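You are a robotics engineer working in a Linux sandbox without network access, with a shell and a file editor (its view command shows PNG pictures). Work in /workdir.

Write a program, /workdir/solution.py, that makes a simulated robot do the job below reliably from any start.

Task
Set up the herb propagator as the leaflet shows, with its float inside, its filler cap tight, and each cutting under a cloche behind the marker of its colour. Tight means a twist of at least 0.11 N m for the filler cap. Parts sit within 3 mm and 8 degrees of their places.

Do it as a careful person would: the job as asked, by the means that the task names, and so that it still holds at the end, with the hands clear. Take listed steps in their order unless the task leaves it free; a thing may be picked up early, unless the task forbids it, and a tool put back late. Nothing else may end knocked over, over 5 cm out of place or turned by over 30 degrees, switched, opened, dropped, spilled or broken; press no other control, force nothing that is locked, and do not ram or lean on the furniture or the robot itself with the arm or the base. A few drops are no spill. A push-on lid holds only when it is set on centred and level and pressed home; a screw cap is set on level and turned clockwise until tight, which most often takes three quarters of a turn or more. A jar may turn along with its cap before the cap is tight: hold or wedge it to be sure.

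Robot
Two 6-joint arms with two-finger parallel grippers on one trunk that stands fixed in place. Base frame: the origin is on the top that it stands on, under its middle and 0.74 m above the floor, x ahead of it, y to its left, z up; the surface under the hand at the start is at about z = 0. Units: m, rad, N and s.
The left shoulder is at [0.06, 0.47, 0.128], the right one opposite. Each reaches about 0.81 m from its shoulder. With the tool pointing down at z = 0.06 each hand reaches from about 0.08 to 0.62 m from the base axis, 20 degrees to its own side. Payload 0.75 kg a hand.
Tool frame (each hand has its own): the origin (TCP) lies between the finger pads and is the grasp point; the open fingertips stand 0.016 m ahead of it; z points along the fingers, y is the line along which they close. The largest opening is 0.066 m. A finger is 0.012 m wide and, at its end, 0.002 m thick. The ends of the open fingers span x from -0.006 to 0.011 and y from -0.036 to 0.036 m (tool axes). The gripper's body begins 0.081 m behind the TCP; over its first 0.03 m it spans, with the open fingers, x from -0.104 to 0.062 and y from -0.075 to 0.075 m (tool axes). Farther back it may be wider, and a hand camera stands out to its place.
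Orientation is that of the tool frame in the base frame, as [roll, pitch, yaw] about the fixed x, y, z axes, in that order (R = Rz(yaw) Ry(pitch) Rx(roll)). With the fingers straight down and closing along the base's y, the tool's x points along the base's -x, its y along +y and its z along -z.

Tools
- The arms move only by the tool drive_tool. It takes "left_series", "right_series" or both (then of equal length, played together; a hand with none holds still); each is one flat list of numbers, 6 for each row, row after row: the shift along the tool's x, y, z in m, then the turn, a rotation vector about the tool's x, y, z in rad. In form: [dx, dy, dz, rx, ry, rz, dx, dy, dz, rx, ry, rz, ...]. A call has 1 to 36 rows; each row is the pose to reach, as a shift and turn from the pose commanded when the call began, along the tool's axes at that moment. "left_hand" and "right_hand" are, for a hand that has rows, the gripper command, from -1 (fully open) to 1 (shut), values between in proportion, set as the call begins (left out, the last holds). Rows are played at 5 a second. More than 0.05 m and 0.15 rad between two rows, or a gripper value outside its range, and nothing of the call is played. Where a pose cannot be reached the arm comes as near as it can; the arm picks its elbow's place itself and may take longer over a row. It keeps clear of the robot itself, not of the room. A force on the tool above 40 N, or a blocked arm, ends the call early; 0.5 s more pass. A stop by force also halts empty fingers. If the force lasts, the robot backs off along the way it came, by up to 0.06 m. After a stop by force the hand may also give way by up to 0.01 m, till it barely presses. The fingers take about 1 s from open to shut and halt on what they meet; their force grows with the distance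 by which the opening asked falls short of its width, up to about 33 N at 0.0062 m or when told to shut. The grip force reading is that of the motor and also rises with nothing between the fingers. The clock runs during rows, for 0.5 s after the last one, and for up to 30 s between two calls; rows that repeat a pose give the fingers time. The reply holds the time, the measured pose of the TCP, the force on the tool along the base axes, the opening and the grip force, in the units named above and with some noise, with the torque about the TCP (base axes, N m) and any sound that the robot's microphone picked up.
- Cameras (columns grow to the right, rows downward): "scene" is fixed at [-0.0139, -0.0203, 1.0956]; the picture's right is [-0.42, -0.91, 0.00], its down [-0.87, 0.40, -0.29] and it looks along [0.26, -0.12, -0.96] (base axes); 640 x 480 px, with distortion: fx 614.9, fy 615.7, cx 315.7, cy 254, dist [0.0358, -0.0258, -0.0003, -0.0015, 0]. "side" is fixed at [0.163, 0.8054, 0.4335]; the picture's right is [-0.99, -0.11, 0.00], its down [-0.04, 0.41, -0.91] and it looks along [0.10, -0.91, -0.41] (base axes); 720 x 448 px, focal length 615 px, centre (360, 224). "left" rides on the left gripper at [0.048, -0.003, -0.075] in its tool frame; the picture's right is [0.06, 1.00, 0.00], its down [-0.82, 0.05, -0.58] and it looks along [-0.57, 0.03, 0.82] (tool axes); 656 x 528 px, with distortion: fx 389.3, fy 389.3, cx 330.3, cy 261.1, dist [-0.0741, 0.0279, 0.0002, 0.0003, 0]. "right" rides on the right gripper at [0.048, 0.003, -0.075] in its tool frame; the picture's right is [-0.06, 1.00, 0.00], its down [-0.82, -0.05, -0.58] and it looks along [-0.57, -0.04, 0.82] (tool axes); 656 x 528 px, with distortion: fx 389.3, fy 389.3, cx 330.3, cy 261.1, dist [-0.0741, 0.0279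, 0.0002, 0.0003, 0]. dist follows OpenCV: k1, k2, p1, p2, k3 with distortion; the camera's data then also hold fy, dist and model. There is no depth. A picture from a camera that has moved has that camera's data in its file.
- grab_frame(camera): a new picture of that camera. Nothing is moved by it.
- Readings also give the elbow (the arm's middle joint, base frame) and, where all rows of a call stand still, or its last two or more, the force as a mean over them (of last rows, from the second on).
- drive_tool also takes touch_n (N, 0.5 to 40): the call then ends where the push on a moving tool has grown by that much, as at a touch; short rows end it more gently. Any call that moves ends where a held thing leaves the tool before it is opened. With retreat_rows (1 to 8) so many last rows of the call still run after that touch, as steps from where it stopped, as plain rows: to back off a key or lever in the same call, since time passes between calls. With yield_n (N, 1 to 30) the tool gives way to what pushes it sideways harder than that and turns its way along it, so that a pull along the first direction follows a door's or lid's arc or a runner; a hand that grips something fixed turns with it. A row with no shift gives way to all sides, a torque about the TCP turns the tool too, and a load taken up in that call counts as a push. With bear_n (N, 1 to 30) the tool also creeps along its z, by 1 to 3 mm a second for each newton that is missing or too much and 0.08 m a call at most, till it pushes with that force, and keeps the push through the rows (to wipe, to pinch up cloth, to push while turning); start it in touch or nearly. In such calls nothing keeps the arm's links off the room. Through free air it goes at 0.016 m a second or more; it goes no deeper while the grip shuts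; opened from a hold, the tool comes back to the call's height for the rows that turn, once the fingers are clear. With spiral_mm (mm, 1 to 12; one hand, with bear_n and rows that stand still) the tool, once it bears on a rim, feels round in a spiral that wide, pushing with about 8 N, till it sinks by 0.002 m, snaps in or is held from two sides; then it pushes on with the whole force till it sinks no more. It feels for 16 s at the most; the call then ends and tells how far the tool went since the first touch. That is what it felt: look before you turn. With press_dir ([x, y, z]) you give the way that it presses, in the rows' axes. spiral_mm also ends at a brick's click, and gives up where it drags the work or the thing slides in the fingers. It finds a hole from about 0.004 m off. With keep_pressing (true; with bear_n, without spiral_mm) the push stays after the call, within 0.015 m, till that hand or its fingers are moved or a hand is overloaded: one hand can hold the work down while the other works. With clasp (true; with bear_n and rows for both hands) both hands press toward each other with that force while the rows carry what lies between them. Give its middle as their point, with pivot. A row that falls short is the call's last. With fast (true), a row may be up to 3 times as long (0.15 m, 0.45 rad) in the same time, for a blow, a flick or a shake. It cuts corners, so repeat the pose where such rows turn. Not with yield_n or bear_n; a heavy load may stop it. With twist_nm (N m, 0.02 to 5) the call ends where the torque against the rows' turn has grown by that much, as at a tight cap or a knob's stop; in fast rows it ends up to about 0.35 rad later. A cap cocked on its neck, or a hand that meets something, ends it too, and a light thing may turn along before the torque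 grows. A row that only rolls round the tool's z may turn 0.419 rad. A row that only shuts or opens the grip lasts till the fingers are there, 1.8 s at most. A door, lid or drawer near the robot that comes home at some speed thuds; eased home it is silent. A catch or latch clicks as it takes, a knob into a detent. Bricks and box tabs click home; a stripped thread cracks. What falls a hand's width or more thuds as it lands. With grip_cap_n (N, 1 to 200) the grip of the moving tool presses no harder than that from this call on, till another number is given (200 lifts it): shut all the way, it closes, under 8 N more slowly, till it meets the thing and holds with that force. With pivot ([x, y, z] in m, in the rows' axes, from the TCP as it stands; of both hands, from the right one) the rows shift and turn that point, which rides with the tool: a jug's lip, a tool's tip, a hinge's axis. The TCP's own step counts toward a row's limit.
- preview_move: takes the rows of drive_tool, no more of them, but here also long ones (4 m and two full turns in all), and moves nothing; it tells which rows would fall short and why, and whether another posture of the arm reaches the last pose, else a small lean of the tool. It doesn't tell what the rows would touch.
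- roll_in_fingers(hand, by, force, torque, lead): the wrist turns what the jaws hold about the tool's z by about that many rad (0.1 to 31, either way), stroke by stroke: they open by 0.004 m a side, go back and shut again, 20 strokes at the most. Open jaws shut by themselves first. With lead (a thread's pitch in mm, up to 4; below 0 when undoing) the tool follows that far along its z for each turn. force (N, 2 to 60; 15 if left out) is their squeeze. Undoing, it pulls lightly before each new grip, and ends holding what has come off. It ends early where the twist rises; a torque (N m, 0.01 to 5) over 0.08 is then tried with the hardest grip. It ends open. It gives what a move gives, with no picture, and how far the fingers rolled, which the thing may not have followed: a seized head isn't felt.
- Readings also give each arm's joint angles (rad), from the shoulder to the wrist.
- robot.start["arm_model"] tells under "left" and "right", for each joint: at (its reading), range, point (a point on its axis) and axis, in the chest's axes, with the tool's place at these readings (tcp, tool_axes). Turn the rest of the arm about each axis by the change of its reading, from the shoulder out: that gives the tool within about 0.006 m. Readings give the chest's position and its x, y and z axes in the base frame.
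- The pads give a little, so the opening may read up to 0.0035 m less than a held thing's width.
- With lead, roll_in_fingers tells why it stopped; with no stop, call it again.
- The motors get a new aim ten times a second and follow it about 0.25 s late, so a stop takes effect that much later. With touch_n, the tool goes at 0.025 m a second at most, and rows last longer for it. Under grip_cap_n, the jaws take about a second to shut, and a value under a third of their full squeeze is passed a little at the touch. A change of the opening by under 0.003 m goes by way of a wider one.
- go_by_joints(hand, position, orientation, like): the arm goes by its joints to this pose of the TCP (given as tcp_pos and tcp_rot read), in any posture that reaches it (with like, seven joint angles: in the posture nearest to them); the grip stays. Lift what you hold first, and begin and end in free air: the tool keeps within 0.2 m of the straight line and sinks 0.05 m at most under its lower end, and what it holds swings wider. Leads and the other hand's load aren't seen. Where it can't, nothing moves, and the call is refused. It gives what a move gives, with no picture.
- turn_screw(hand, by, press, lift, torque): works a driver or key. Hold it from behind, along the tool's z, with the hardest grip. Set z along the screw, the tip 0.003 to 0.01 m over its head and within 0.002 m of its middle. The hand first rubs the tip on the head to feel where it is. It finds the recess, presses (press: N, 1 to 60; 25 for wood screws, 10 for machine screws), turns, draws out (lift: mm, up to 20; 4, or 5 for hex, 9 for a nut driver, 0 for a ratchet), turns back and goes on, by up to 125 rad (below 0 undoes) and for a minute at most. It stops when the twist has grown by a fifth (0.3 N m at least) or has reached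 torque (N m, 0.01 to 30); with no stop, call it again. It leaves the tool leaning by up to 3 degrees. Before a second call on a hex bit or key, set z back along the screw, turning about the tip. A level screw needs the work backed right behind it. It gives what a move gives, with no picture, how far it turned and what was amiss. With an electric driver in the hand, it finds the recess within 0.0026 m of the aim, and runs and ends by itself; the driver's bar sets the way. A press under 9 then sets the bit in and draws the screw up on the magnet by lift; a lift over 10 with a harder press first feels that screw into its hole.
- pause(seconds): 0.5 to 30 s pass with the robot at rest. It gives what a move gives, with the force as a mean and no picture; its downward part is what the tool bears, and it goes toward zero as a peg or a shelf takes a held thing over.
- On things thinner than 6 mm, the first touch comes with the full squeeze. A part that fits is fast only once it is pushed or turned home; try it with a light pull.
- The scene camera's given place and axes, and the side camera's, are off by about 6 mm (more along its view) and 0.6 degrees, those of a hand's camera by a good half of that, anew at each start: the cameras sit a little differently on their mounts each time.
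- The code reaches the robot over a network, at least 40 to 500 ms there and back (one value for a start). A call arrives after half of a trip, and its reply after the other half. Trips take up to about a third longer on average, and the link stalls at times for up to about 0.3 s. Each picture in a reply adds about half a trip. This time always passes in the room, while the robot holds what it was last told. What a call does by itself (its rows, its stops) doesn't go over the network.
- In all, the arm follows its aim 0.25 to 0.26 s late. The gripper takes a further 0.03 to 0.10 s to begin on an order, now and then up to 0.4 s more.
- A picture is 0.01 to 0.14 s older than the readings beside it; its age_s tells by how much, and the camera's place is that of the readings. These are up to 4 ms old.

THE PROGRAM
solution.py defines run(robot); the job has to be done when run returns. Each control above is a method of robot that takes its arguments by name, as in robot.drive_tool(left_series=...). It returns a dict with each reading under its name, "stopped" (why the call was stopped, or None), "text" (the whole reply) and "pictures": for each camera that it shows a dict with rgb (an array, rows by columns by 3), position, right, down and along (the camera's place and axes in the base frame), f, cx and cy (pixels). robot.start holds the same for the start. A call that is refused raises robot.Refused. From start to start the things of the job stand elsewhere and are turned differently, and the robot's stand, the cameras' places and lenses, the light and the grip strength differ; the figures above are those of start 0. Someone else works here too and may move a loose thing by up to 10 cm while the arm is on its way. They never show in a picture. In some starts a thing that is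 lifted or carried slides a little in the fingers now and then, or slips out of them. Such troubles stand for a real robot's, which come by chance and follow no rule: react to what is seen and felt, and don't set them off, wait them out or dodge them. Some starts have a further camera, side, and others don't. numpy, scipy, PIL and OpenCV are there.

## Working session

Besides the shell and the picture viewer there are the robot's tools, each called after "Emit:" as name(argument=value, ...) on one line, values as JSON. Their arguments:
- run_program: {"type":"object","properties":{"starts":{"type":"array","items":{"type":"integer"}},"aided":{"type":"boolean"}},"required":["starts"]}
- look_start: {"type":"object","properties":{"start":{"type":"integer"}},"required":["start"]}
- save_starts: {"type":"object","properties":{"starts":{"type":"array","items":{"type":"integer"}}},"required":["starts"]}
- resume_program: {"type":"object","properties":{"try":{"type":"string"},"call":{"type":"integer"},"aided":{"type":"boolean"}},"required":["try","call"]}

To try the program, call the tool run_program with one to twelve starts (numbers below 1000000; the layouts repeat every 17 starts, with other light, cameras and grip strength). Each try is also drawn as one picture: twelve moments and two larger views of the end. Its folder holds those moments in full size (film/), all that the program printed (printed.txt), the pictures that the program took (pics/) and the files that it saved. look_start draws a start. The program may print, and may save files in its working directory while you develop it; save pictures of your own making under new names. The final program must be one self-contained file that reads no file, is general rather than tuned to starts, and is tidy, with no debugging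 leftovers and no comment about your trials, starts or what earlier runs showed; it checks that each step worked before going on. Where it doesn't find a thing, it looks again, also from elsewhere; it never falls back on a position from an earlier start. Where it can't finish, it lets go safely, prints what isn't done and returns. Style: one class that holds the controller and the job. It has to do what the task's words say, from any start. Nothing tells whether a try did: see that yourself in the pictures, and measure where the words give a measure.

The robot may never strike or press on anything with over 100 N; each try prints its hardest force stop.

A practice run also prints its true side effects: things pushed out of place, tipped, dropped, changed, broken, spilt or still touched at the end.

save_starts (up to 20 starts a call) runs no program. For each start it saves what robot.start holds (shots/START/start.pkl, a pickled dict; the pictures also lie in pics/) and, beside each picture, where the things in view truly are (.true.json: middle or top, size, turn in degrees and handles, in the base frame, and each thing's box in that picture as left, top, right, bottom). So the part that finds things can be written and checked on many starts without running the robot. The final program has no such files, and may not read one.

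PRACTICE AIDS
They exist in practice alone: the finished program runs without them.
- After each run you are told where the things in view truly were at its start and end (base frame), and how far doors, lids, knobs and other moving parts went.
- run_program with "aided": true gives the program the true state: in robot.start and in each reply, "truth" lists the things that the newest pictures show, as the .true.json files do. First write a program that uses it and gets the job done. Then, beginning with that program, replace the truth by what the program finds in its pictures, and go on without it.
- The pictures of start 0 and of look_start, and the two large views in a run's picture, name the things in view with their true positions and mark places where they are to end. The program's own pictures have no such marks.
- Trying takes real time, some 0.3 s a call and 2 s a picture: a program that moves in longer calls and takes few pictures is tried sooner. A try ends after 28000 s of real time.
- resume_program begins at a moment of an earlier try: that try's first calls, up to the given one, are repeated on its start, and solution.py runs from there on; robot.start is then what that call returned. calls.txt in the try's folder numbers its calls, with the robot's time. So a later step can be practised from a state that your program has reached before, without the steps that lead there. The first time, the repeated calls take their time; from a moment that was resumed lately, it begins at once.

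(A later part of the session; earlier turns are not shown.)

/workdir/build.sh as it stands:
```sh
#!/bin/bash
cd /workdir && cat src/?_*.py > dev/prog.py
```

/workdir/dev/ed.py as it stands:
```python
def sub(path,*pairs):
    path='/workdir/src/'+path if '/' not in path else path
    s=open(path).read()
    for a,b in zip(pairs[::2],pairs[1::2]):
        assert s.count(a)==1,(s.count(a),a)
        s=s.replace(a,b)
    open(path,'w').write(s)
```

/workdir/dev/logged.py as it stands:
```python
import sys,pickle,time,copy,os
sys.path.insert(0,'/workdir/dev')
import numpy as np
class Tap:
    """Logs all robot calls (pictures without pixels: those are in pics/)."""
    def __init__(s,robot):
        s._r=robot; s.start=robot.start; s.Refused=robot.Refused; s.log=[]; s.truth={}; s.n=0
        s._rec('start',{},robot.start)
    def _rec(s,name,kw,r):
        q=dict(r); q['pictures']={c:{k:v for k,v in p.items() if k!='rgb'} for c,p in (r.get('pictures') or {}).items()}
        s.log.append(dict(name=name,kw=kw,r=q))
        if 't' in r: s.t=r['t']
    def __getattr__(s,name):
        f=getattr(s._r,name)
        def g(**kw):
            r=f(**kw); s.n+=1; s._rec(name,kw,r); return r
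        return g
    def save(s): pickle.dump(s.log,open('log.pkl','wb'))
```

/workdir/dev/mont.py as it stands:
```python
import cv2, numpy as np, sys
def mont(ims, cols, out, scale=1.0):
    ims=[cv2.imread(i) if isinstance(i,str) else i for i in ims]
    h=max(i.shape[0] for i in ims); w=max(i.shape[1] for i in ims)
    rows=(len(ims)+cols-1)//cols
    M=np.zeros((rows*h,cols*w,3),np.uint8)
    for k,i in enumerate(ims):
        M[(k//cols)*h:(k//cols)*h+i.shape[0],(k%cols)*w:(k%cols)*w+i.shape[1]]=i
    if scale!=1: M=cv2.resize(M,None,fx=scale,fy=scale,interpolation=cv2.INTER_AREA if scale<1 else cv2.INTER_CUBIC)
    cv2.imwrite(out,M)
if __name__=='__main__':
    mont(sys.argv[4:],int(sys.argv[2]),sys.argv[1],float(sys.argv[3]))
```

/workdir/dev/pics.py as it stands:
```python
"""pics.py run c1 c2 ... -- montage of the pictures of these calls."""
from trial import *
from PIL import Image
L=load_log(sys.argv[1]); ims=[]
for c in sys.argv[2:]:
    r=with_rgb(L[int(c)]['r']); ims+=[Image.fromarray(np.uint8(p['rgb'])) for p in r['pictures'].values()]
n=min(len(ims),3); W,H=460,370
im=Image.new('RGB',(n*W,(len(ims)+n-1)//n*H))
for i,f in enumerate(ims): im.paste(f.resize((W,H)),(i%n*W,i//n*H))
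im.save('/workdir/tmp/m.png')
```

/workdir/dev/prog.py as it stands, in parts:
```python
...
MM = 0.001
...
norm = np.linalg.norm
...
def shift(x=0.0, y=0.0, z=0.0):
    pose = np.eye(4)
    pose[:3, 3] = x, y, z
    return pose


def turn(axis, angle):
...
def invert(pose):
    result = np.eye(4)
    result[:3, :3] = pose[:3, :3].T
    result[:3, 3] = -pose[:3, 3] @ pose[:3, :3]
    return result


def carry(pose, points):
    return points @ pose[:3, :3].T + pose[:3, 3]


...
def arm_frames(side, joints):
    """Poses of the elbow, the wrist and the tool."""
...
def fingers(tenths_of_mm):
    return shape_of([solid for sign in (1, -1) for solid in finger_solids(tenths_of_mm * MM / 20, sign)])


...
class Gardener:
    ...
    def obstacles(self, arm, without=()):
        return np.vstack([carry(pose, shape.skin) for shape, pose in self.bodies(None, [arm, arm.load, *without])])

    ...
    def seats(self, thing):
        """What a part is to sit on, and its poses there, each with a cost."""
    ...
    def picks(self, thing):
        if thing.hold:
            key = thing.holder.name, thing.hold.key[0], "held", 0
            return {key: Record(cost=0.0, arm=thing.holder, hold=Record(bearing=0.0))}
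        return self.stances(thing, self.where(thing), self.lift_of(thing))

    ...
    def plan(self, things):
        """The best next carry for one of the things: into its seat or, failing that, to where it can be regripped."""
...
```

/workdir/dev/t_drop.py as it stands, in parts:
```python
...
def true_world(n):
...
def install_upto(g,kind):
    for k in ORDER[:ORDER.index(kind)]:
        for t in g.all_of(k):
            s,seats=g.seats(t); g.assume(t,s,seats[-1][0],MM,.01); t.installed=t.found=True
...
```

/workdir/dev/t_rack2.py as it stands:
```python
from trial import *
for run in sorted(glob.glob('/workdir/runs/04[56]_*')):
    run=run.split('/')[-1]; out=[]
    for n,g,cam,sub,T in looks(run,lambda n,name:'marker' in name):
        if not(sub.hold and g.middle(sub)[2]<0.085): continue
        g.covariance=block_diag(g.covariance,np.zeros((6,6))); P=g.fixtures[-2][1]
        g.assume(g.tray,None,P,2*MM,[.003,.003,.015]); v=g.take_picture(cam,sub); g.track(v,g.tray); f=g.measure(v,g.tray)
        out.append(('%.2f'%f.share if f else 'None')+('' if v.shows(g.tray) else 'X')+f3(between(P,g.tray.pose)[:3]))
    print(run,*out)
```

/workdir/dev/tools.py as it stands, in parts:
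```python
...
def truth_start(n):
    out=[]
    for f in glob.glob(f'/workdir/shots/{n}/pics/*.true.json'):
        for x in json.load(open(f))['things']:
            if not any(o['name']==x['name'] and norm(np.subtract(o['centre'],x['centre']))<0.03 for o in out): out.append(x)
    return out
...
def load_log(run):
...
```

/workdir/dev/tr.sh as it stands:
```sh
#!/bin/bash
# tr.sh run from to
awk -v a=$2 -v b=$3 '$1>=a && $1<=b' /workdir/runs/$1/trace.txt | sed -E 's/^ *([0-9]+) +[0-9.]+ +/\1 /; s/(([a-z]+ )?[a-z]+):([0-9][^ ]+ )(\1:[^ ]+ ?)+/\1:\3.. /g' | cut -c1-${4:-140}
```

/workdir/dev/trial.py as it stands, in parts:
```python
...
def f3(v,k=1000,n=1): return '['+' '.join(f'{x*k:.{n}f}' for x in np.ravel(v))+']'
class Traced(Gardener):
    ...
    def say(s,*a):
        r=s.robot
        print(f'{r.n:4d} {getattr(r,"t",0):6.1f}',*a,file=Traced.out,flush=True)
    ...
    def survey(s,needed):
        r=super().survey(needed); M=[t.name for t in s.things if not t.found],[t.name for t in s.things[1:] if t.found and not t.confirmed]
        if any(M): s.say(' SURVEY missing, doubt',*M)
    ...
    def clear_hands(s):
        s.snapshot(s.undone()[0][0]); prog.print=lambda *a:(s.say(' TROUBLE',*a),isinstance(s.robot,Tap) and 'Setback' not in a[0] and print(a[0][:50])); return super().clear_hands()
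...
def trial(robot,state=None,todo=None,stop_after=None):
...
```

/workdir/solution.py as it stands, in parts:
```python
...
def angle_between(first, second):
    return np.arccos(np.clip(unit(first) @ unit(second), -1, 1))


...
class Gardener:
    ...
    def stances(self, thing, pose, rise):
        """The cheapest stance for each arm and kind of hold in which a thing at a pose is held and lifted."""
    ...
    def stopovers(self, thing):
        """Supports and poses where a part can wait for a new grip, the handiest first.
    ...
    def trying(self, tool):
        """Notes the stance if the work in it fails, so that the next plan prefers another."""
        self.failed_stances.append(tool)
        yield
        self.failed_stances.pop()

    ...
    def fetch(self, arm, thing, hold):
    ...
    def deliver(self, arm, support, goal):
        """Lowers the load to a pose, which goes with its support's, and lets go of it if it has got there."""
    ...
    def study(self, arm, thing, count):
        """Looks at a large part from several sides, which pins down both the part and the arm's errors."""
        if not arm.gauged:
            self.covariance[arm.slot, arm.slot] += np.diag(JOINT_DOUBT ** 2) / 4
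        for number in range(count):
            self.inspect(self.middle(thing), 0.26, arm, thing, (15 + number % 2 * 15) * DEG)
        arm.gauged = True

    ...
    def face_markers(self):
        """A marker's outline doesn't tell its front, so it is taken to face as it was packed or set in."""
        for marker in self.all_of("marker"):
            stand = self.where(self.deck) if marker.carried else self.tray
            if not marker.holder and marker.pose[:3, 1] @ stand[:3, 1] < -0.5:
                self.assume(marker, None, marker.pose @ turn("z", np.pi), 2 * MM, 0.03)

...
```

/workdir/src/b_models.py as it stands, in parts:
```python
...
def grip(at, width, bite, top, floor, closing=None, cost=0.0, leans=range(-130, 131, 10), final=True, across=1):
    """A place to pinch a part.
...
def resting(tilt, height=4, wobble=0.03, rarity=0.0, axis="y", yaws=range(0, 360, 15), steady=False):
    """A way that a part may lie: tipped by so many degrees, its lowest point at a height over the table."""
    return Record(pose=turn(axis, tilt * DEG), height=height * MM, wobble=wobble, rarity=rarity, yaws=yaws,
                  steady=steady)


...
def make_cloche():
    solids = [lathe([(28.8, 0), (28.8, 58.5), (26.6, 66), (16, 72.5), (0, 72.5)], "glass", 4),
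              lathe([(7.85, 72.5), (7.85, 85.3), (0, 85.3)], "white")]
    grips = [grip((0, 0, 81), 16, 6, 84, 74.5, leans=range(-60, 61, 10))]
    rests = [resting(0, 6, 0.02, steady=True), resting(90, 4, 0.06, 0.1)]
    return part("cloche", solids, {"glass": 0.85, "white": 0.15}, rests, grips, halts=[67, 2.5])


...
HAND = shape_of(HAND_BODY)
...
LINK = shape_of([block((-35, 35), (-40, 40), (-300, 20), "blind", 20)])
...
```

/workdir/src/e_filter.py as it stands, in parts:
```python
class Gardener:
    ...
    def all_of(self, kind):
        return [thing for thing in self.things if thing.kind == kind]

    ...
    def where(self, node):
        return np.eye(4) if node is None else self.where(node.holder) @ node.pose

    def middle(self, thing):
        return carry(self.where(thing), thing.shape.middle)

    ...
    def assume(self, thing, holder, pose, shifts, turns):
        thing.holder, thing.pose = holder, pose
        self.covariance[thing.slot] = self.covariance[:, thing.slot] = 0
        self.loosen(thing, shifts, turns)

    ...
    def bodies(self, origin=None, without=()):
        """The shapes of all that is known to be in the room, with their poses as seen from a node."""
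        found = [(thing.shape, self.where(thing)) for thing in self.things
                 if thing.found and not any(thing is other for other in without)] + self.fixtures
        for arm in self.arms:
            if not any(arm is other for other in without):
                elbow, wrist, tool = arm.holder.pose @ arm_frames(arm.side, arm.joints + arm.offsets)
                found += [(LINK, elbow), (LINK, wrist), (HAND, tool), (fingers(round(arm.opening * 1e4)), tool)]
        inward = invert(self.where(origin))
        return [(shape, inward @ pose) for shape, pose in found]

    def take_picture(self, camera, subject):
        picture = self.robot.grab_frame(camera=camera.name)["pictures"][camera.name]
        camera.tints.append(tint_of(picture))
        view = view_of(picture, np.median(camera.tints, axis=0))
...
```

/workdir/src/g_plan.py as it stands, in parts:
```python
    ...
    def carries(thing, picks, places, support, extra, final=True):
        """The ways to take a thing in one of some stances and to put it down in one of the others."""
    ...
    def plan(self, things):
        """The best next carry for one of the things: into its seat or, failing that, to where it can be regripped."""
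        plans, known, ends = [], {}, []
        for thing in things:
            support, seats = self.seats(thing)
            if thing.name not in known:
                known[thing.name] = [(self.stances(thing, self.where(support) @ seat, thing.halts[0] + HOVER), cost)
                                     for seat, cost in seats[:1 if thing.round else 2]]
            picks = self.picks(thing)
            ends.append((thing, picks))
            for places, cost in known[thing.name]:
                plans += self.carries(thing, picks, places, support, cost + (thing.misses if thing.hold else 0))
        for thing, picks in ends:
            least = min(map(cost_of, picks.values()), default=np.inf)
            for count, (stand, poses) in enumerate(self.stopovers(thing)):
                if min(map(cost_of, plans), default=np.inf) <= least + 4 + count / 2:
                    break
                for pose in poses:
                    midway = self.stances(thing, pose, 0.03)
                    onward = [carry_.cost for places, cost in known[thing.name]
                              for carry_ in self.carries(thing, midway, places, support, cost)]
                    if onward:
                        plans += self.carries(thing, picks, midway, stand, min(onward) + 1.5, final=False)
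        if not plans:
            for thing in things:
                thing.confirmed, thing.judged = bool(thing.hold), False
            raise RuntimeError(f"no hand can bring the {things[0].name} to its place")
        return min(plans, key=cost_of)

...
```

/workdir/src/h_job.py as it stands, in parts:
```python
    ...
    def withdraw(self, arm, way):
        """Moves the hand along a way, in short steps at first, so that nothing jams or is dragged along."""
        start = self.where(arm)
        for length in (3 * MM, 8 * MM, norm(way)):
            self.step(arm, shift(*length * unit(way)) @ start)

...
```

```bash
cd /workdir/dev; python - <<'EOF'
from ed import sub
sub('e_filter.py','''        """The shapes of all that is known to be in the room, with their poses as seen from a node."""
        found = [(thing.shape, self.where(thing)) for thing in self.things
                 if thing.found and not any(thing is other for other in without)] + self.fixtures
        for arm in self.arms:
            if not any(arm is other for other in without):
                elbow, wrist, tool = arm.holder.pose @ arm_frames(arm.side, arm.joints + arm.offsets)
                found += [(LINK, elbow), (LINK, wrist), (HAND, tool), (fingers(round(arm.opening * 1e4)), tool)]
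''','''        """The shapes of all that is known to be in the room, with their poses as seen from a node.

        Leaving out the tray leaves out the fixtures, of which it is one.
        """
        def kept(node):
            return not any(node is other for other in without)

        found = [(thing.shape, self.where(thing)) for thing in filter(kept, self.things) if thing.found]
        found += self.fixtures if kept(self.tray) else []
        for arm in filter(kept, self.arms):
            elbow, wrist, tool = arm.holder.pose @ arm_frames(arm.side, arm.joints + arm.offsets)
            found += [(LINK, elbow), (LINK, wrist), (HAND, tool), (fingers(round(arm.opening * 1e4)), tool)]
''')
EOF
../build.sh; timeout 500 python t_rack2.py
```

```text
045_start170 0.98[0.2 -0.7 -0.3] 1.00[0.3 -0.6 -0.5] 1.00[0.2 -0.5 -0.4]
045_start172 0.98[0.1 -0.2 -0.8] 0.93[-0.0 -0.5 -0.8] 1.00[0.1 -0.2 -1.3]
045_start173 0.94[0.7 -0.3 0.1] 1.00[1.0 -0.3 -0.0] 1.00[1.0 -0.4 0.0]
045_start175
045_start177 0.97[-0.3 0.5 -0.9] 0.88[-0.5 -0.3 -0.5] 1.00[-0.2 -0.3 -0.9]
045_start181 0.90[0.3 -0.3 0.1] 1.00[0.2 0.1 0.2] 1.00[0.1 -0.3 0.2]
045_start182 0.87[-0.7 -0.5 -0.0] 1.00[-0.5 -0.4 0.1] 1.00[-0.4 -0.3 0.1]
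045_start185 0.98[-0.1 0.6 -0.3] 0.97[0.5 0.4 -0.2] 1.00[0.3 0.1 0.1]
046_start154 0.90[-0.5 0.1 -0.5] 0.92[-0.6 -0.2 -0.5] 1.00[-0.1 -0.1 -0.4]
046_start157 0.96[-0.7 -0.5 -0.9] 1.00[-0.9 -0.2 -0.3] 1.00[-0.6 -0.4 -0.5]
046_start159 0.98[-0.9 0.5 -0.2] 0.98[-0.7 0.6 -0.3] 1.00[-0.6 0.2 -0.2]
046_start161 0.92[0.2 -0.1 -0.7] 1.00[0.4 0.2 -0.2] 1.00[0.2 -0.0 -0.3]
046_start162 1.00[-0.9 -0.4 0.4] 1.00[-0.7 -0.2 0.8] 1.00[-0.3 -0.1 1.2]
046_start163 0.97[-1.0 -0.2 -1.0] 1.00[-0.7 0.1 -0.3] 1.00[-0.9 0.1 -0.7]
046_start166 0.98[0.5 -0.1 -0.9] 1.00[0.3 0.2 -0.4] 1.00[0.4 0.1 -0.4]
046_start167 0.98[-0.1 -0.5 -0.2] 0.98[-0.3 -0.1 -0.0] 1.00[-0.5 -0.3 0.1]
046_start169 0.70X[0.0 0.0 0.0] 1.00[-2.5 -0.5 0.4] 1.00[-2.7 -0.5 -0.0]
046_start175 0.97[-0.2 -0.2 -0.5] 0.98[0.1 -0.2 -0.5] 1.00[-0.1 -0.3 -0.7]
```

```bash
cd /workdir; for r in runs/0{3,4}*/trace.txt; do grep -H "TROUBLE.*\(held thing left\|slipped\)" $r | while read l; do n=$(echo "$l" | sed 's/.*txt: *//' | awk '{print $1}'); echo "$(dirname $r | cut -d/ -f2) $n $(echo $l | grep -o 'row [0-9]*') | $(awk -v n=$n '$1<=n && /PLAN/{p=$4" "$5" "$6" "$7} $1>n && /PLAN/ && !q{q=$0} END{print p" -> "q}' $r | cut -c1-130)"; done; done | tail -70
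```

```text
033_start131 69 row 11 | float left (0, 0, -> 
033_start133 677 row 16 | blue marker right (1, -> 
033_start135 52 row 11 | float left (0, 0, ->   58  121.6  PLAN float left (1, -100, 0) 7.1 TABLE [290 372 17]
033_start147 61 row 1 | float left (0, 30, ->   67  139.3  PLAN float left (0, 30, 0) 1.4 seat [173 413 44]
033_start147 84 row 3 | float left (0, 30, ->   90  176.6  PLAN float left (1, -60, 0) 3.6 seat [192 436 10]
042_start133 28 row 10 | blue marker right (4, ->   34  960.4  PLAN blue marker left (3, 50, 0) 6.3 seat [341 -85 7]
045_start175 1098 row 9 | yellow cutting right (1, -> 1119 2898.4  PLAN yellow cutting right (1, -100, 0) 5.8 TABLE [327 -283 23]
045_start181 56 row 2 | float left (0, 30, ->   65  134.2  PLAN float left (0, -20, 0) 1.4 seat [173 417 46]
046_start163 135 row 10 | cap left (0, 0, ->  141  206.7  PLAN cap left (0, 10, 0) 0.3 seat [264 326 16]
046_start175 355 row 8 | pot right HELD 0.1 ->  363  651.1  PLAN pot right (0, -30, 0) 2.1 seat [429 -576 22]
```

```bash
cd /workdir/dev; ls ../shots | tr '\n' ' '; cat > t_mc.py <<'EOF'
"""t_mc.py kinds count seed -- plans for parts dropped along their way."""
from t_drop import *
def dropped(n,kind,seed):
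    rng=np.random.default_rng([n,seed]); g=true_world(n); install_upto(g,kind)
    L=g.things[0]
    if not L.found:
        f=f'/workdir/tmp/world{n%17}.pkl'
        W=pickle.load(open(f if os.path.exists(f) else '/workdir/tmp/world0.pkl','rb'))
        if 0 in W: g.assume(L,None,W[0],MM,.01); L.found=True
    A=g.all_of(kind); order=rng.permutation(len(A)); k=rng.integers(len(A))
    for i in order[:k]:
        t=A[i]; s,seats=g.seats(t); g.assume(t,s,seats[0][0],MM,.01); t.installed=t.found=True
    t=A[order[k]]; s,seats=g.seats(t); a,b=g.middle(t),(g.where(s)@seats[0][0])[:3,3]
    others=g.obstacles(g.arms[0],[t,*g.arms]); tree=cKDTree(others[others[:,2]<.1,:2]); ground=cKDTree(g.boards[:,:2])
    while True:
        p=a+(b-a)*rng.uniform(0,1)+rng.normal(0,.07,3); r={'float':1,'cap':rng.choice([0,0,0,1]),'pot':rng.choice([0,1,1,1]),'cutting':1,'cloche':rng.choice([0,1]),'marker':1,'deck':0}[kind]; rest=t.rests[r]
        P=shift(*p[:2],-rest.height+(.008 if ground.query(p[:2])[0]<.015 else 0))@turn('z',rng.uniform(0,6.3))@rest.pose
        inside=(np.abs(carry(invert(g.where(g.trough)),p)[:2])<(.12,.06)).all()
        if not inside and tree.query(carry(P,t.shape.skin)[:,:2])[0].min()>.004 and p[0]>0: break
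    g.assume(t,None,P,MM,.01); t.carried=t.found=True
    return g,t,r
def one(a):
    g,t,r=dropped(*a); P=g.where(t); out=[]; t0=time.time(); head=f'{a} rest{r} {np.round(g.middle(t)[:2],2)} axis{np.degrees(np.arctan2(P[1,2],P[0,2])):.0f}'
    for _ in range(4):
        try: p=g.plan([t])
        except RuntimeError: out.append('!!'); break
        out.append(f"{p.arm.name[0]}{p.hold.key[0]}/{p.hold.key[1]}={p.cost:.1f}{'' if p.final else '>'+(p.support.name if p.support else 'table')}")
        g.assume(t,p.support,invert(g.where(p.support))@p.goal,MM,.01)
        if p.final: break
    return f'{head} {time.time()-t0:.0f}s picks{len(g.picks(t)) if "!!" in out else ""} '+' '.join(out)
if __name__=='__main__':
    jobs=[(n%17,k,n//17+int(sys.argv[3])) for k in sys.argv[1].split(',') for n in range(int(sys.argv[2]))]
    with mp.Pool(2) as p:
        for x in p.imap(one,jobs): print(x,flush=True)
EOF
timeout 570 python t_mc.py marker,float,cap,pot,cutting,cloche 34 0 > ../tmp/mc.txt 2>&1; wc -l ../tmp/mc.txt; grep '!!\|Error' ../tmp/mc.txt; grep -c tray ../tmp/mc.txt; grep marker ../tmp/mc.txt | grep '>' 
```

```text
0 1 10 1009 1014 11 12 13 14 15 16 17 18 19 2 20 21 22 23 24 25 26 27 28 29 3 30 31 32 33 34 35 36 37 38 39 4 40 41 42 43 44 45 46 47 48 49 5 50 51 52 53 54 55 56 57 58 59 6 60 61 62 63 64 65 66 67 68 69 7 70 71 72 73 74 75 76 77 78 79 8 80 81 82 83 84 85 86 87 88 89 9 90 91 92 93 204 ../tmp/mc.txt
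(7, 'marker', 0) rest1 [ 0.29 -0.18] axis-88 18s picks1 !!
(9, 'marker', 0) rest1 [ 0.26 -0.3 ] axis-134 16s picks1 !!
(14, 'marker', 0) rest1 [ 0.02 -0.11] axis-11 13s picks7 !!
(1, 'marker', 1) rest1 [ 0.18 -0.12] axis74 1s picks0 !!
(15, 'marker', 1) rest1 [ 0.28 -0.18] axis-136 17s picks4 !!
(8, 'cap', 0) rest1 [0.33 0.29] axis-179 10s picks2 !!
(10, 'cap', 0) rest0 [0.17 0.23] axis0 1s picks0 !!
(0, 'cap', 1) rest1 [0.28 0.29] axis-153 10s picks1 !!
(2, 'cap', 1) rest1 [0.11 0.22] axis18 10s picks13 !!
(3, 'cap', 1) rest1 [0.25 0.1 ] axis119 8s picks8 !!
(11, 'cap', 1) rest1 [0.4  0.06] axis-25 0s picks0 !!
(12, 'cap', 1) rest0 [0.27 0.16] axis0 2s picks0 !!
(13, 'cap', 1) rest0 [0.27 0.21] axis0 1s picks0 !!
(14, 'cap', 1) rest0 [0.24 0.19] axis0 1s picks0 !!
(15, 'cap', 1) rest1 [0.31 0.38] axis174 9s picks13 !!
(3, 'pot', 0) rest1 [ 0.61 -0.11] axis-94 2s picks0 !!
(2, 'pot', 1) rest1 [ 0.6  -0.18] axis-3 2s picks0 !!
(10, 'pot', 1) rest1 [0.24 0.12] axis163 4s picks0 !!
(3, 'cloche', 0) rest1 [0.36 0.12] axis-46 0s picks0 !!
(4, 'cloche', 0) rest1 [ 0.23 -0.13] axis63 0s picks0 !!
(9, 'cloche', 0) rest1 [0.32 0.12] axis-29 0s picks0 !!
(10, 'cloche', 0) rest1 [ 0.37 -0.12] axis82 0s picks0 !!
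(11, 'cloche', 0) rest1 [0.21 0.09] axis50 0s picks0 !!
(3, 'cloche', 1) rest1 [0.23 0.02] axis-46 0s picks0 !!
6
(0, 'marker', 0) rest1 [ 0.21 -0.24] axis-74 5s picks r3/90=7.3>table r2/-60=2.7
(4, 'marker', 0) rest1 [ 0.04 -0.15] axis-60 4s picks r3/50=5.5>tray r1/0=0.8
(5, 'marker', 0) rest1 [ 0.27 -0.07] axis106 6s picks r3/-120=6.5>table r2/-60=2.7
(6, 'marker', 0) rest1 [ 0.29 -0.28] axis107 7s picks r3/-100=7.0>table l3/60=3.3
(8, 'marker', 0) rest1 [ 0.09 -0.28] axis-128 6s picks r2/100=6.4>table r3/50=3.3
(10, 'marker', 0) rest1 [ 0.17 -0.15] axis29 9s picks r3/-90=6.7>table l3/50=3.6
(13, 'marker', 0) rest1 [0.41 0.05] axis132 3s picks l3/90=6.8>table l3/60=2.7
(15, 'marker', 0) rest1 [ 0.2  -0.21] axis-145 5s picks r3/50=5.9>tray r1/-10=1.3
(16, 'marker', 0) rest1 [ 0.12 -0.09] axis-121 5s picks r3/50=6.0>tray r1/0=0.9
(0, 'marker', 1) rest1 [ 0.2  -0.18] axis90 5s picks r2/110=6.8>table r3/50=2.7
(2, 'marker', 1) rest1 [ 0.38 -0.13] axis128 5s picks r2/-60=6.6>tray r1/-30=1.0
(3, 'marker', 1) rest1 [ 0.31 -0.2 ] axis93 5s picks r2/120=7.3>table r2/-60=2.7
(4, 'marker', 1) rest1 [ 0.23 -0.13] axis-108 7s picks r3/70=9.4>table l2/-60=4.6
(6, 'marker', 1) rest1 [ 0.18 -0.26] axis84 6s picks r2/-90=7.4>table l3/60=3.3
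(7, 'marker', 1) rest1 [ 0.2  -0.25] axis-159 4s picks r2/-60=5.4>tray r1/0=0.7
(8, 'marker', 1) rest1 [ 0.23 -0.22] axis40 4s picks r2/-80=7.3>table r3/50=2.8
(9, 'marker', 1) rest1 [ 0.42 -0.19] axis-152 5s picks r3/90=6.4>table r2/-60=3.3
(10, 'marker', 1) rest1 [0.28 0.14] axis-107 4s picks l2/110=6.2>table l3/60=2.7
(11, 'marker', 1) rest1 [ 0.19 -0.08] axis91 5s picks l2/90=6.6>table l3/50=2.7
(12, 'marker', 1) rest1 [ 0.42 -0.19] axis-139 13s picks r3/90=9.3>table r3/50=5.2>tray r1/-10=0.6
(14, 'marker', 1) rest1 [ 0.15 -0.21] axis75 10s picks l3/60=8.8>deck l1/-10=0.7
(16, 'marker', 1) rest1 [ 0.3  -0.09] axis125 14s picks r3/-120=11.2>table l3/60=5.5>deck l1/-20=0.5
```

```bash
cd /workdir; dev/tr.sh 045_start181 34 84 150; dev/tr.sh 033_start147 50 86 130; cd dev; python pics.py 045_start181 44 47 62 65 2>&1 | tail -2
```

```text
35 PLAN float left (0, 20, 0) 1.1 seat [173 417 47]
36 travel l [196 407 144] w17.9
37 TROUBLE Setback: the left arm would fall short.
37 == SNAP put the float in cpu 39
39 PLAN float left (0, 30, 0) 1.3 seat [173 417 47]
40 travel l [205 431 138] w17.9
42 look#15 left  float:0.94/s1/e0.81 chg[0.5 0.2 -0.1] tilt0.1 ERR[0.2 2.7 -1.3]0
43 step l z106.9 miss [0.9 0.8 0.5] 0.4 F [-0.1 0.6 2.1] w17.9 g0
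44 step l z105.6 miss [0.5 -0.5 -0.7] 0.1 F [2.2 0.5 -0.2] w17.9 g0
45 look#16 left  float:0.98/s0/e0.81 chg[-0.1 0.0 -0.2] tilt0.2 ERR[0.1 2.7 -1.5]0
46 step l z101.5 miss [-0.5 -0.6 -0.3] 0.4 F [0.8 0.8 1.8] w17.9 g0
47 step l z97.3 miss [0.3 1.0 -0.1] 0.2 F [0.2 1.4 1.9] w17.9 g0
48 step l z93.6 miss [-0.2 0.2 -0.2] 0.4 F [0.9 0.9 1.9] w17.9 g0
49 step l z89.4 miss [-0.2 -1.2 -0.4] 0.2 F [2.0 0.3 1.4] w17.5 g0
50 step l z85.1 miss [2.0 -0.3 -0.3] 0.5 F [2.9 0.6 2.4] w17.7 g0
50 advance left 0.6
51 fingers 0.0 -> 6.8 g20
52 step l z85.9 miss [-1.2 -0.1 -1.1] 0.2 F [0.2 -0.8 -3.2] w6.8 g20
53 step l z92.2 miss [0.1 -0.1 0.1] 0.1 F [-0.4 -0.7 -1.8] w6.8 g21
54 ! drive_tool stopped in row 2 (left hand): the held thing left the tool; the commanded pose is now the measured one [] 
55 ! go_by_joints stopped (left hand): the held thing left the tool; the commanded pose is now the measured one [] 
56 step l z114.7 miss [-0.1 1.7 0.6] 0.2 F [-0.5 -0.5 0.0] w0.2 g0
56 TROUBLE Setback: the left arm's move was cut short (stopped in row 2 (left hand): the held thing left the tool).
56 == SNAP put the float in cpu 41
59 step l z116.8 miss [-0.8 1.2 -0.5] 0.3 F [0.6 -0.5 -1.8] w0.2 g0
60 step l z121.7 miss [-0.0 0.0 0.1] 0.1 F [-1.5 0.1 -1.7] w0.2 g0
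61 step l z166.5 miss [-0.1 0.6 -0.2] 0.4 F [-1.4 -0.2 -0.5] w0.2 g0
62 travel l [126 439 272] w65.7
63 look#17 left  deck:0.94/s5/e0.97
64 travel l [166 393 204] w65.7
65 look#18 left  deck:0.87/s1/e0.26 float:0.69/s1/e0.95 chg[-0.2 0.2 1.2] tilt0.3 ERR[-0.9 3.3 -2.1]0
65 PLAN float left (0, -20, 0) 1.4 seat [173 417 46]
66 travel l [182 395 143] w17.3
67 TROUBLE Setback: the left arm would fall short.
67 == SNAP put the float in cpu 47
69 PLAN float left (0, 10, 0) 2.5 seat [173 417 46]
70 travel l [186 412 145] w17.3
71 TROUBLE Setback: the left arm would fall short.
71 == SNAP put the float in cpu 48
73 PLAN float left (0, 50, 0) 2.6 seat [173 417 46]
74 travel l [207 458 121] w17.3
76 look#19 left  float:0.65/s0/e0.81 chg[-0.0 -0.1 0.2] tilt0.2 ERR[-0.9 3.2 -1.8]0
77 step l z98.2 miss [-0.1 0.8 -0.2] 0.2 F [2.6 0.9 0.5] w17.3 g0
78 look#20 left  float:0.80/s0/e0.80 chg[-0.1 0.0 0.1] tilt0.2 ERR[-1.0 3.2 -1.8]0
79 step l z94.8 miss [0.6 -0.9 -0.5] 0.4 F [0.4 -1.3 2.2] w17.3 g0
80 step l z91.3 miss [0.3 0.3 -0.9] 0.2 F [2.1 1.5 -0.8] w17.3 g0
81 step l z89.0 miss [0.7 0.7 -0.3] 0.2 F [2.4 1.4 0.1] w17.3 g0
82 step l z87.0 miss [-0.1 -0.3 0.2] 0.7 F [2.9 0.4 -1.3] w17.3 g0
83 step l z83.8 miss [0.8 0.1 -0.2] 0.1 F [0.4 0.2 1.7] w17.3 g0
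84 step l z82.4 miss [0.6 0.3 -0.7] 0.2 F [2.9 0.7 -1.6] w17.3 g0
84 advance left 0.0
50 step l z97.6 miss [-0.5 1.0 -0.4] 0.4 F [0.4 0.4 1.8] w17.6 g0
51 step l z94.4 miss [1.2 0.2 0.5] 0.3 F [-0.2 0.3 1.8] w17.6 g0
52 step l z91.0 miss [-1.0 0.8 0.0] 0.3 F [1.0 0.6 1.6] w17.6 g0
53 step l z87.4 miss [1.5 -0.3 0.4] 0.2 F [1.6 -0.1 1.3] w17.6 g0
54 step l z85.6 miss [1.9 -1.1 0.6] 0.5 F [4.6 0.3 2.4] w17.5 g0
55 step l z84.9 miss [0.7 -1.9 -0.1] 0.2 F [3.3 -1.7 0.6] w17.2 g0
55 advance left -0.2
56 fingers 0.0 -> 6.7 g21
57 step l z108.8 miss [-2.6 1.7 -5.9] 1.1 F [-2.3 -0.5 -18.7] w6.7 g22
58 look#17 left  float:0.33/s0/e0.42X .. chg[1.9 -1.1 0.4] tilt2.5 ERR[-1.5 2.5 22.5]1
59 ! drive_tool stopped in row 1 (left hand): the held thing left the tool; the commanded pose is now the measured one [] 
61 TROUBLE Setback: the left arm's move was cut short (stopped in row 1 (left hand): the held thing left the tool).
61 == SNAP put the float in cpu 40
64 travel l [128 434 269] w65.7
65 look#18 left  deck:0.96/s5/e0.98
66 travel l [144 361 191] w65.7
67 look#19 left  deck:0.89/s5/e0.32 float:0.81/s0/e0.94 chg[-0.3 -0.2 -0.2] tilt0.3 ERR[0.5 0.2 -4.2]0
67 PLAN float left (0, 30, 0) 1.4 seat [173 413 44]
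68 travel l [202 435 135] w17.6
70 look#20 left  float:0.82/s1/e1.00 chg[0.2 -0.0 0.3] tilt0.4 ERR[0.6 0.1 -3.9]0
71 step l z104.1 miss [0.1 -1.0 0.4] 0.4 F [0.7 1.0 1.4] w17.6 g0
72 step l z103.0 miss [-0.2 0.6 -0.7] 0.4 F [1.1 -0.4 0.6] w17.6 g0
73 look#21 left  float:0.96/s1/e0.97 chg[-0.1 0.3 0.8] tilt0.4 ERR[0.5 0.4 -3.1]0
74 step l z98.1 miss [0.8 0.6 -1.0] 0.2 F [0.3 0.2 2.4] w17.6 g0
75 step l z95.0 miss [1.8 1.5 -0.1] 0.2 F [2.3 1.7 0.5] w17.6 g0
76 step l z91.6 miss [0.2 -0.5 -0.6] 0.2 F [2.8 -0.1 -0.8] w17.6 g0
77 step l z86.8 miss [0.6 -0.4 -1.2] 0.4 F [0.9 0.8 1.3] w17.5 g0
78 step l z82.8 miss [2.1 -0.4 -0.9] 0.4 F [1.7 0.5 3.5] w17.5 g0
78 advance left -0.0
79 fingers 0.0 -> 6.6 g21
80 step l z104.3 miss [-5.2 2.1 -7.6] 1.5 F [-1.4 0.5 -19.6] w7.1 g22
81 look#22 left  float:0.42/s0/e0.42X .. chg[1.9 -1.1 -0.3] tilt1.0 ERR[-0.9 -0.0 8.9]-3
82 ! drive_tool stopped in row 3 (left hand): the held thing left the tool; the commanded pose is now the measured one [] 
84 TROUBLE Setback: the left arm's move was cut short (stopped in row 3 (left hand): the held thing left the tool).
84 == SNAP put the float in cpu 49
```

```bash
cd /workdir; dev/tr.sh 045_start181 85 92 130; dev/tr.sh 033_start147 86 92 130; for r in runs/0*start{11,28,45,62,79,113,130,164}; do [ -f $r/trace.txt ] && { echo $r; grep -m1 -B1 -A4 "fingers 0.0" $r/trace.txt | cut -c1-110; grep -m1 "PLAN float" $r/trace.txt; }; done 2>/dev/null | tail -50; cd dev; python - <<'EOF'
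from tools import *
L=load_log('045_start181')
ims=[cv2.imread(list(L[n]['r']['pictures'].values())[0]['file']) for n in (45,63,65,78)]
cv2.imwrite('/workdir/tmp/m.png',np.vstack([np.hstack(ims[:2]),np.hstack(ims[2:])]))
for n in (11,28,45,62,79,1014): print(n,[x['centre'] for x in truth_start(n) if 'float' in x['name']])
EOF
```

```text
85 fingers 0.0 -> 6.9 g19
86 step l z85.4 miss [0.3 0.2 -0.6] 0.1 F [-0.2 0.2 -2.4] w6.9 g19
87 step l z91.0 miss [0.1 0.1 0.0] 0.3 F [-0.8 -0.1 -1.6] w6.9 g20
88 step l z112.2 miss [0.6 0.1 -0.7] 0.2 F [0.1 0.6 -2.6] w6.9 g19
89 look#21 left  float:0.73/s0/e0.66 chg[-0.3 -0.1 0.0] tilt0.3 ERR[0.1 3.6 -2.5]0
91 travel l [290 5 132] w6.9
87 travel l [191 496 263] w65.5
88 look#23 left  deck:0.95/s4/e0.58
89 travel l [288 439 141] w65.5
90 look#24 left  deck:1.00/s0/e0.34 float:0.91/s6/e0.82 chg[-0.4 -4.5 -5.1] tilt99.8 ERR[-4.1 -0.3 -8.3]1
90 PLAN float left (1, -60, 0) 3.6 seat [192 436 10]
91 travel l [246 488 60] w18.7
runs/018_start11
  55  131.8  PLAN float left (0, 20, 0) 0.3 seat [172 414 47]
runs/020_start11
  92  175.2    advance left 0.3
  93  176.5    fingers 0.0 -> 6.4 g23
  94  178.4   ! drive_tool stopped in row 3 (left hand): the held thing left the tool; the commanded pose is n
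  96  180.1     step l z114.0 miss [-2.2 1.6 -1.0] 0.7 F [0.3 0.1 0.4] w0.0 g23
  96  180.1  TROUBLE Setback: the left arm's move was cut short (stopped in row 3 (left hand): the held thing 
  96  180.1 == SNAP put the float in cpu 31
  57  123.8  PLAN float left (0, 20, 0) 0.3 seat [172 414 47]
runs/026_start113
 114  218.1    advance left 0.5
 115  219.3    fingers 0.0 -> 7.1 g20
 116  221.0   ! drive_tool stopped in row 3 (left hand): the held thing left the tool; the commanded pose is n
 118  222.6     step l z114.2 miss [-1.8 0.9 0.0] 0.5 F [0.3 -0.6 0.3] w0.0 g20
 118  222.6  TROUBLE Setback: the left arm's move was cut short (stopped in row 3 (left hand): the held thing 
 118  222.6 == SNAP put the float in cpu 48
  61  139.6  PLAN float left (0, 20, 0) 0.5 seat [171 414 47]
runs/027_start113
  79  159.3    advance left 0.4
  80  160.6    fingers 0.0 -> 6.7 g19
  81  161.5     step l z113.2 miss [-0.9 1.5 -2.1] 0.7 F [1.5 0.2 -1.7] w0.0 g0
  81  161.5  TROUBLE Setback: the float slipped out of the fingers.
  81  161.5 == SNAP put the float in cpu 38
  82  162.3   ! go_by_joints stopped (left hand): the held thing left the tool; the commanded pose is now the 
  59  132.3  PLAN float left (0, 20, 0) 1.0 seat [171 414 47]
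runs/028_start113
  88  198.2    advance left 0.5
  89  199.4    fingers 0.0 -> 6.5 g19
  90  201.2   ! drive_tool stopped in row 3 (left hand): the held thing left the tool; the commanded pose is n
  92  202.8     step l z114.2 miss [-0.2 1.9 -0.9] 0.5 F [0.4 -0.2 0.7] w0.0 g19
  92  202.8  TROUBLE Setback: the left arm's move was cut short (stopped in row 3 (left hand): the held thing 
  92  202.8 == SNAP put the float in cpu 57
  67  170.9  PLAN float left (0, 20, 0) 1.0 seat [171 415 47]
runs/030_start113
  14  197.7    advance left -0.4
  18  199.3    fingers 0.0 -> 6.8 g19
  20  200.2     step l z86.5 miss [-0.9 0.2 -0.7] 0.2 F [0.5 -0.5 -2.3] w6.8 g19
  22  201.3     step l z90.0 miss [0.6 0.3 -0.2] 0.2 F [-1.2 -0.1 -3.1] w6.8 g19
  24  202.4     step l z93.5 miss [0.3 0.2 0.3] 0.3 F [0.3 -0.4 -3.0] w6.8 g19
  26  203.3     step l z96.5 miss [0.6 0.1 0.3] 0.4 F [0.5 0.7 -3.0] w6.8 g19
   2  184.8  PLAN float left (0, 30, 0) 1.3 seat [171 415 47]
11 [[0.173, 0.414, 0.048]]
28 [[0.173, 0.414, 0.048]]
45 [[0.173, 0.414, 0.048]]
62 [[0.173, 0.414, 0.048]]
79 [[0.173, 0.414, 0.048]]
1014 [[0.173, 0.414, 0.048]]
```

View /workdir/tmp/m.png

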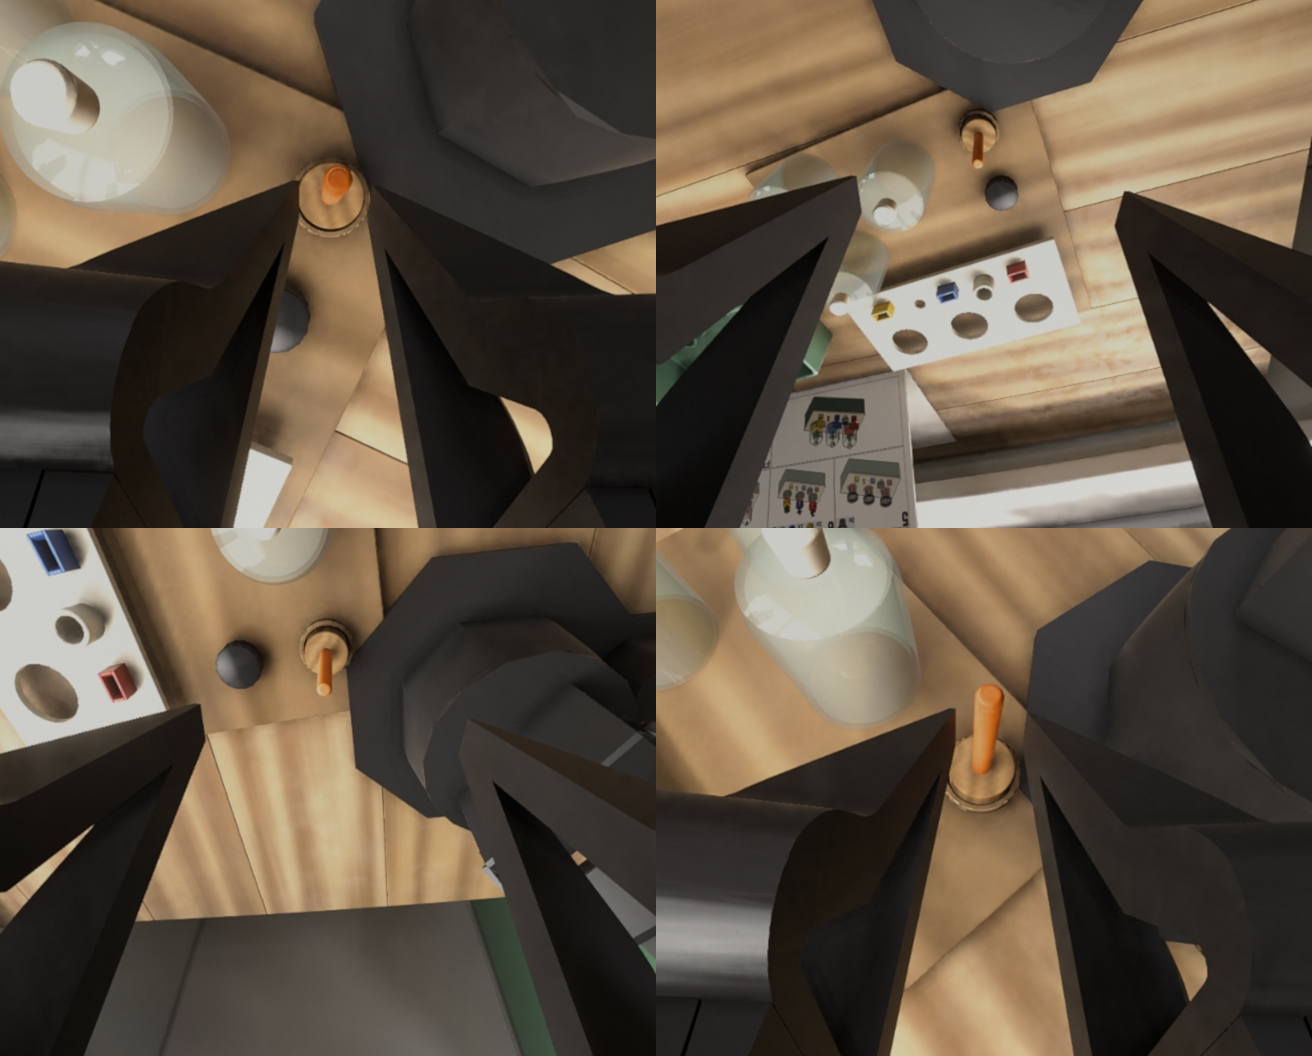

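```bash
cd /workdir/dev; python - <<'EOF'
from ed import sub
sub('h_job.py','''        start = self.where(arm)
        for length in (3 * MM, 8 * MM, norm(way)):
''','''        start, short = self.where(arm), np.multiply((3, 7, 11, 15) if arm.load else (3, 8), MM)
        for length in (*short[short < norm(way)], norm(way)):
''')
sub('g_plan.py','''        """The best next carry for one of the things: into its seat or, failing that, to where it can be regripped."""
''','''        """The best next carry for one of the things: into its seat or, failing that, to where it can be regripped.

        From there it goes on to its seat, or to a handier stopover.
        """
''',
'''            least = min(map(cost_of, picks.values()), default=np.inf)
            for count''','''            least, goals = min(map(cost_of, picks.values()), default=np.inf), list(known[thing.name])
            for count''',
'''                    onward = [carry_.cost for places, cost in known[thing.name]
                              for carry_ in self.carries(thing, midway, places, support, cost)]
                    if onward:
                        plans += self.carries(thing, picks, midway, stand, min(onward) + 1.5, final=False)
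''','''                    onward = [carry_.cost + 1.5 for places, cost in goals
                              for carry_ in self.carries(thing, midway, places, support, cost)]
                    if onward:
                        goals.append((midway, min(onward)))
                        plans += self.carries(thing, picks, midway, stand, min(onward), final=False)
''')
sub('b_models.py','''    grips = [grip((0, 0, 81), 16, 6, 84, 74.5, leans=range(-60, 61, 10))]
    rests = [resting(0, 6, 0.02, steady=True), resting(90, 4, 0.06, 0.1)]
''','''    grips = [grip((0, 0, 81), 16, 6, 84, 74.5, leans=range(-60, 61, 10)),
             grip((0, 0, 42), 57.5, 7, 42, 0, cost=1, leans=(-110, -90, -70, -50, 50, 70, 90, 110), final=False)]
    rests = [resting(0, 6, 0.02, steady=True), resting(90, 4, 0.06, 0.1, steady=True)]
''')
EOF
../build.sh; python lint.py; timeout 570 python t_mc.py marker,cloche 51 0 > ../tmp/mc.txt 2>&1; wc -l ../tmp/mc.txt; grep '!!\|Error' ../tmp/mc.txt; grep '>.*>' ../tmp/mc.txt | cut -c1-150;  grep cloche ../tmp/mc.txt | grep rest1 | grep -v '>.*>' | cut -c1-150
```

```text
unused function run
unused function __init__
102 ../tmp/mc.txt
(1, 'marker', 1) rest1 [ 0.18 -0.12] axis74 1s picks0 !!
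(7, 'marker', 0) rest1 [ 0.29 -0.18] axis-88 14s picks r4/-90=10.9>table r3/50=5.0>tray r1/0=0.7
(9, 'marker', 0) rest1 [ 0.26 -0.3 ] axis-134 12s picks r4/90=10.6>table r3/50=4.7>tray r1/-10=0.5
(14, 'marker', 0) rest1 [ 0.02 -0.11] axis-11 11s picks r2/-80=8.5>table r3/50=4.9>tray r1/0=0.7
(12, 'marker', 1) rest1 [ 0.42 -0.19] axis-139 9s picks r3/90=7.9>table r3/50=4.9>tray r1/-10=0.6
(14, 'marker', 1) rest1 [ 0.15 -0.21] axis75 10s picks r2/-90=8.7>table r3/50=5.7>tray r1/-10=1.4
(15, 'marker', 1) rest1 [ 0.28 -0.18] axis-136 10s picks r3/80=9.3>table r3/50=5.1>tray r1/0=0.8
(16, 'marker', 1) rest1 [ 0.3  -0.09] axis125 10s picks r2/110=9.7>table r3/50=5.7>tray r1/-10=1.3
(7, 'marker', 2) rest1 [0.33 0.14] axis111 26s picks l2/90=11.7>table r3/50=8.0>tray r1/0=3.7>deck l1/0=1.5
(3, 'cloche', 0) rest1 [0.36 0.12] axis-46 2s picks l1/-90=4.2>table l0/-50=1.1
(4, 'cloche', 0) rest1 [ 0.23 -0.13] axis63 2s picks r1/90=5.0>table r0/-50=1.1
(6, 'cloche', 0) rest1 [0.22 0.25] axis44 1s picks l0/-60=3.6
(9, 'cloche', 0) rest1 [0.32 0.12] axis-29 2s picks l1/-70=3.8>table l0/-50=1.1
(10, 'cloche', 0) rest1 [ 0.37 -0.12] axis82 2s picks r1/90=3.9>table r0/-50=1.1
(11, 'cloche', 0) rest1 [0.21 0.09] axis50 4s picks l1/110=5.4>table l0/-50=1.1
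(12, 'cloche', 0) rest1 [0.32 0.34] axis42 0s picks l0/-50=1.1
(13, 'cloche', 0) rest1 [0.17 0.22] axis1 1s picks l0/-50=1.2
(15, 'cloche', 0) rest1 [0.15 0.18] axis125 1s picks l0/60=1.3
(2, 'cloche', 1) rest1 [0.29 0.34] axis-3 0s picks l0/-60=1.2
(3, 'cloche', 1) rest1 [0.23 0.02] axis-46 4s picks l1/-90=5.1>table r0/-50=1.1
(4, 'cloche', 1) rest1 [0.38 0.19] axis40 0s picks l0/-50=2.0
(7, 'cloche', 1) rest1 [0.17 0.22] axis111 1s picks l0/60=1.7
(9, 'cloche', 1) rest1 [0.37 0.1 ] axis-22 1s picks r0/60=3.6
(13, 'cloche', 1) rest1 [0.3  0.23] axis82 1s picks l0/40=1.2
(16, 'cloche', 1) rest1 [0.23 0.16] axis168 0s picks l0/-50=1.1
(0, 'cloche', 2) rest1 [0.14 0.16] axis26 1s picks l0/-60=2.0
(4, 'cloche', 2) rest1 [0.22 0.11] axis-36 4s picks l1/-90=4.3>table l0/-50=1.1
(7, 'cloche', 2) rest1 [0.37 0.08] axis-19 0s picks r0/60=2.4
(11, 'cloche', 2) rest1 [0.2  0.11] axis112 0s picks l0/60=1.6
```

```bash
cd /workdir; cat > dev/sol_relay.py <<'EOF'
import sys; sys.path.insert(0,'/workdir/dev')
from trial import *
import trial as T
def move(g,t,which,pick=lambda k:True,pose_ok=lambda P:True):
    for attempt in range(4):
        try:
            g.clear_hands(); g.survey([t]); g.face_markers()
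            picks={k:v for k,v in g.picks(t).items() if t.hold or pick(k)}
            for stand,poses in g.stopovers(t):
                if stand is not which: continue
                plans=[p for P in poses if pose_ok(P) for p in g.carries(t,picks,g.stances(t,P,.03),stand,0,False)]
                if plans: break
            else: print('no plan',t.name); return
            p=min(plans,key=cost_of); g.say(' PLAN',t.name,p.arm.name,getattr(p.hold,'key','HELD'),which and which.name)
            if not p.arm.gauged: g.study(p.arm,g.trough,4)
            if not t.hold:
                with g.trying(g.where(t)@p.hold.pose): g.fetch(p.arm,t,p.hold)
            with g.trying(p.goal@invert(t.pose)): g.deliver(p.arm,p.support,p.goal)
            t.confirmed=False; g.survey([t]); print('ok',t.name,which and which.name,f3(g.middle(t),1000,0),'tilt %.0f'%np.degrees(angle_between(g.where(t)[:3,2],Z))); return
        except RuntimeError as e: print('fail',e); g.say(' TROUBLE',e)
real=Traced.work
def work(g):
    real(g); Traced.stop_after=None
    for t in g.all_of('marker')[::2]:
        move(g,t,None); move(g,t,g.tray)
    c=min(g.all_of('cloche'),key=lambda t:g.middle(t)[1]); lying=lambda P:abs(P[2,2])<.5
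    move(g,c,None,lambda k:k[1]==0,lying)
    axis=g.where(c)[:3,2]
    move(g,c,None,lambda k:k[1]==1 and abs(k[2])>60,lambda P:lying(P) and .8<P[:3,2]@axis)
    move(g,c,None,lambda k:k[1]==0,lambda P:not lying(P))
Traced.work=work
def run(robot):
    trial(robot,stop_after='deck')
EOF
cp dev/sol_relay.py solution.py
```

```text
(no output)
```

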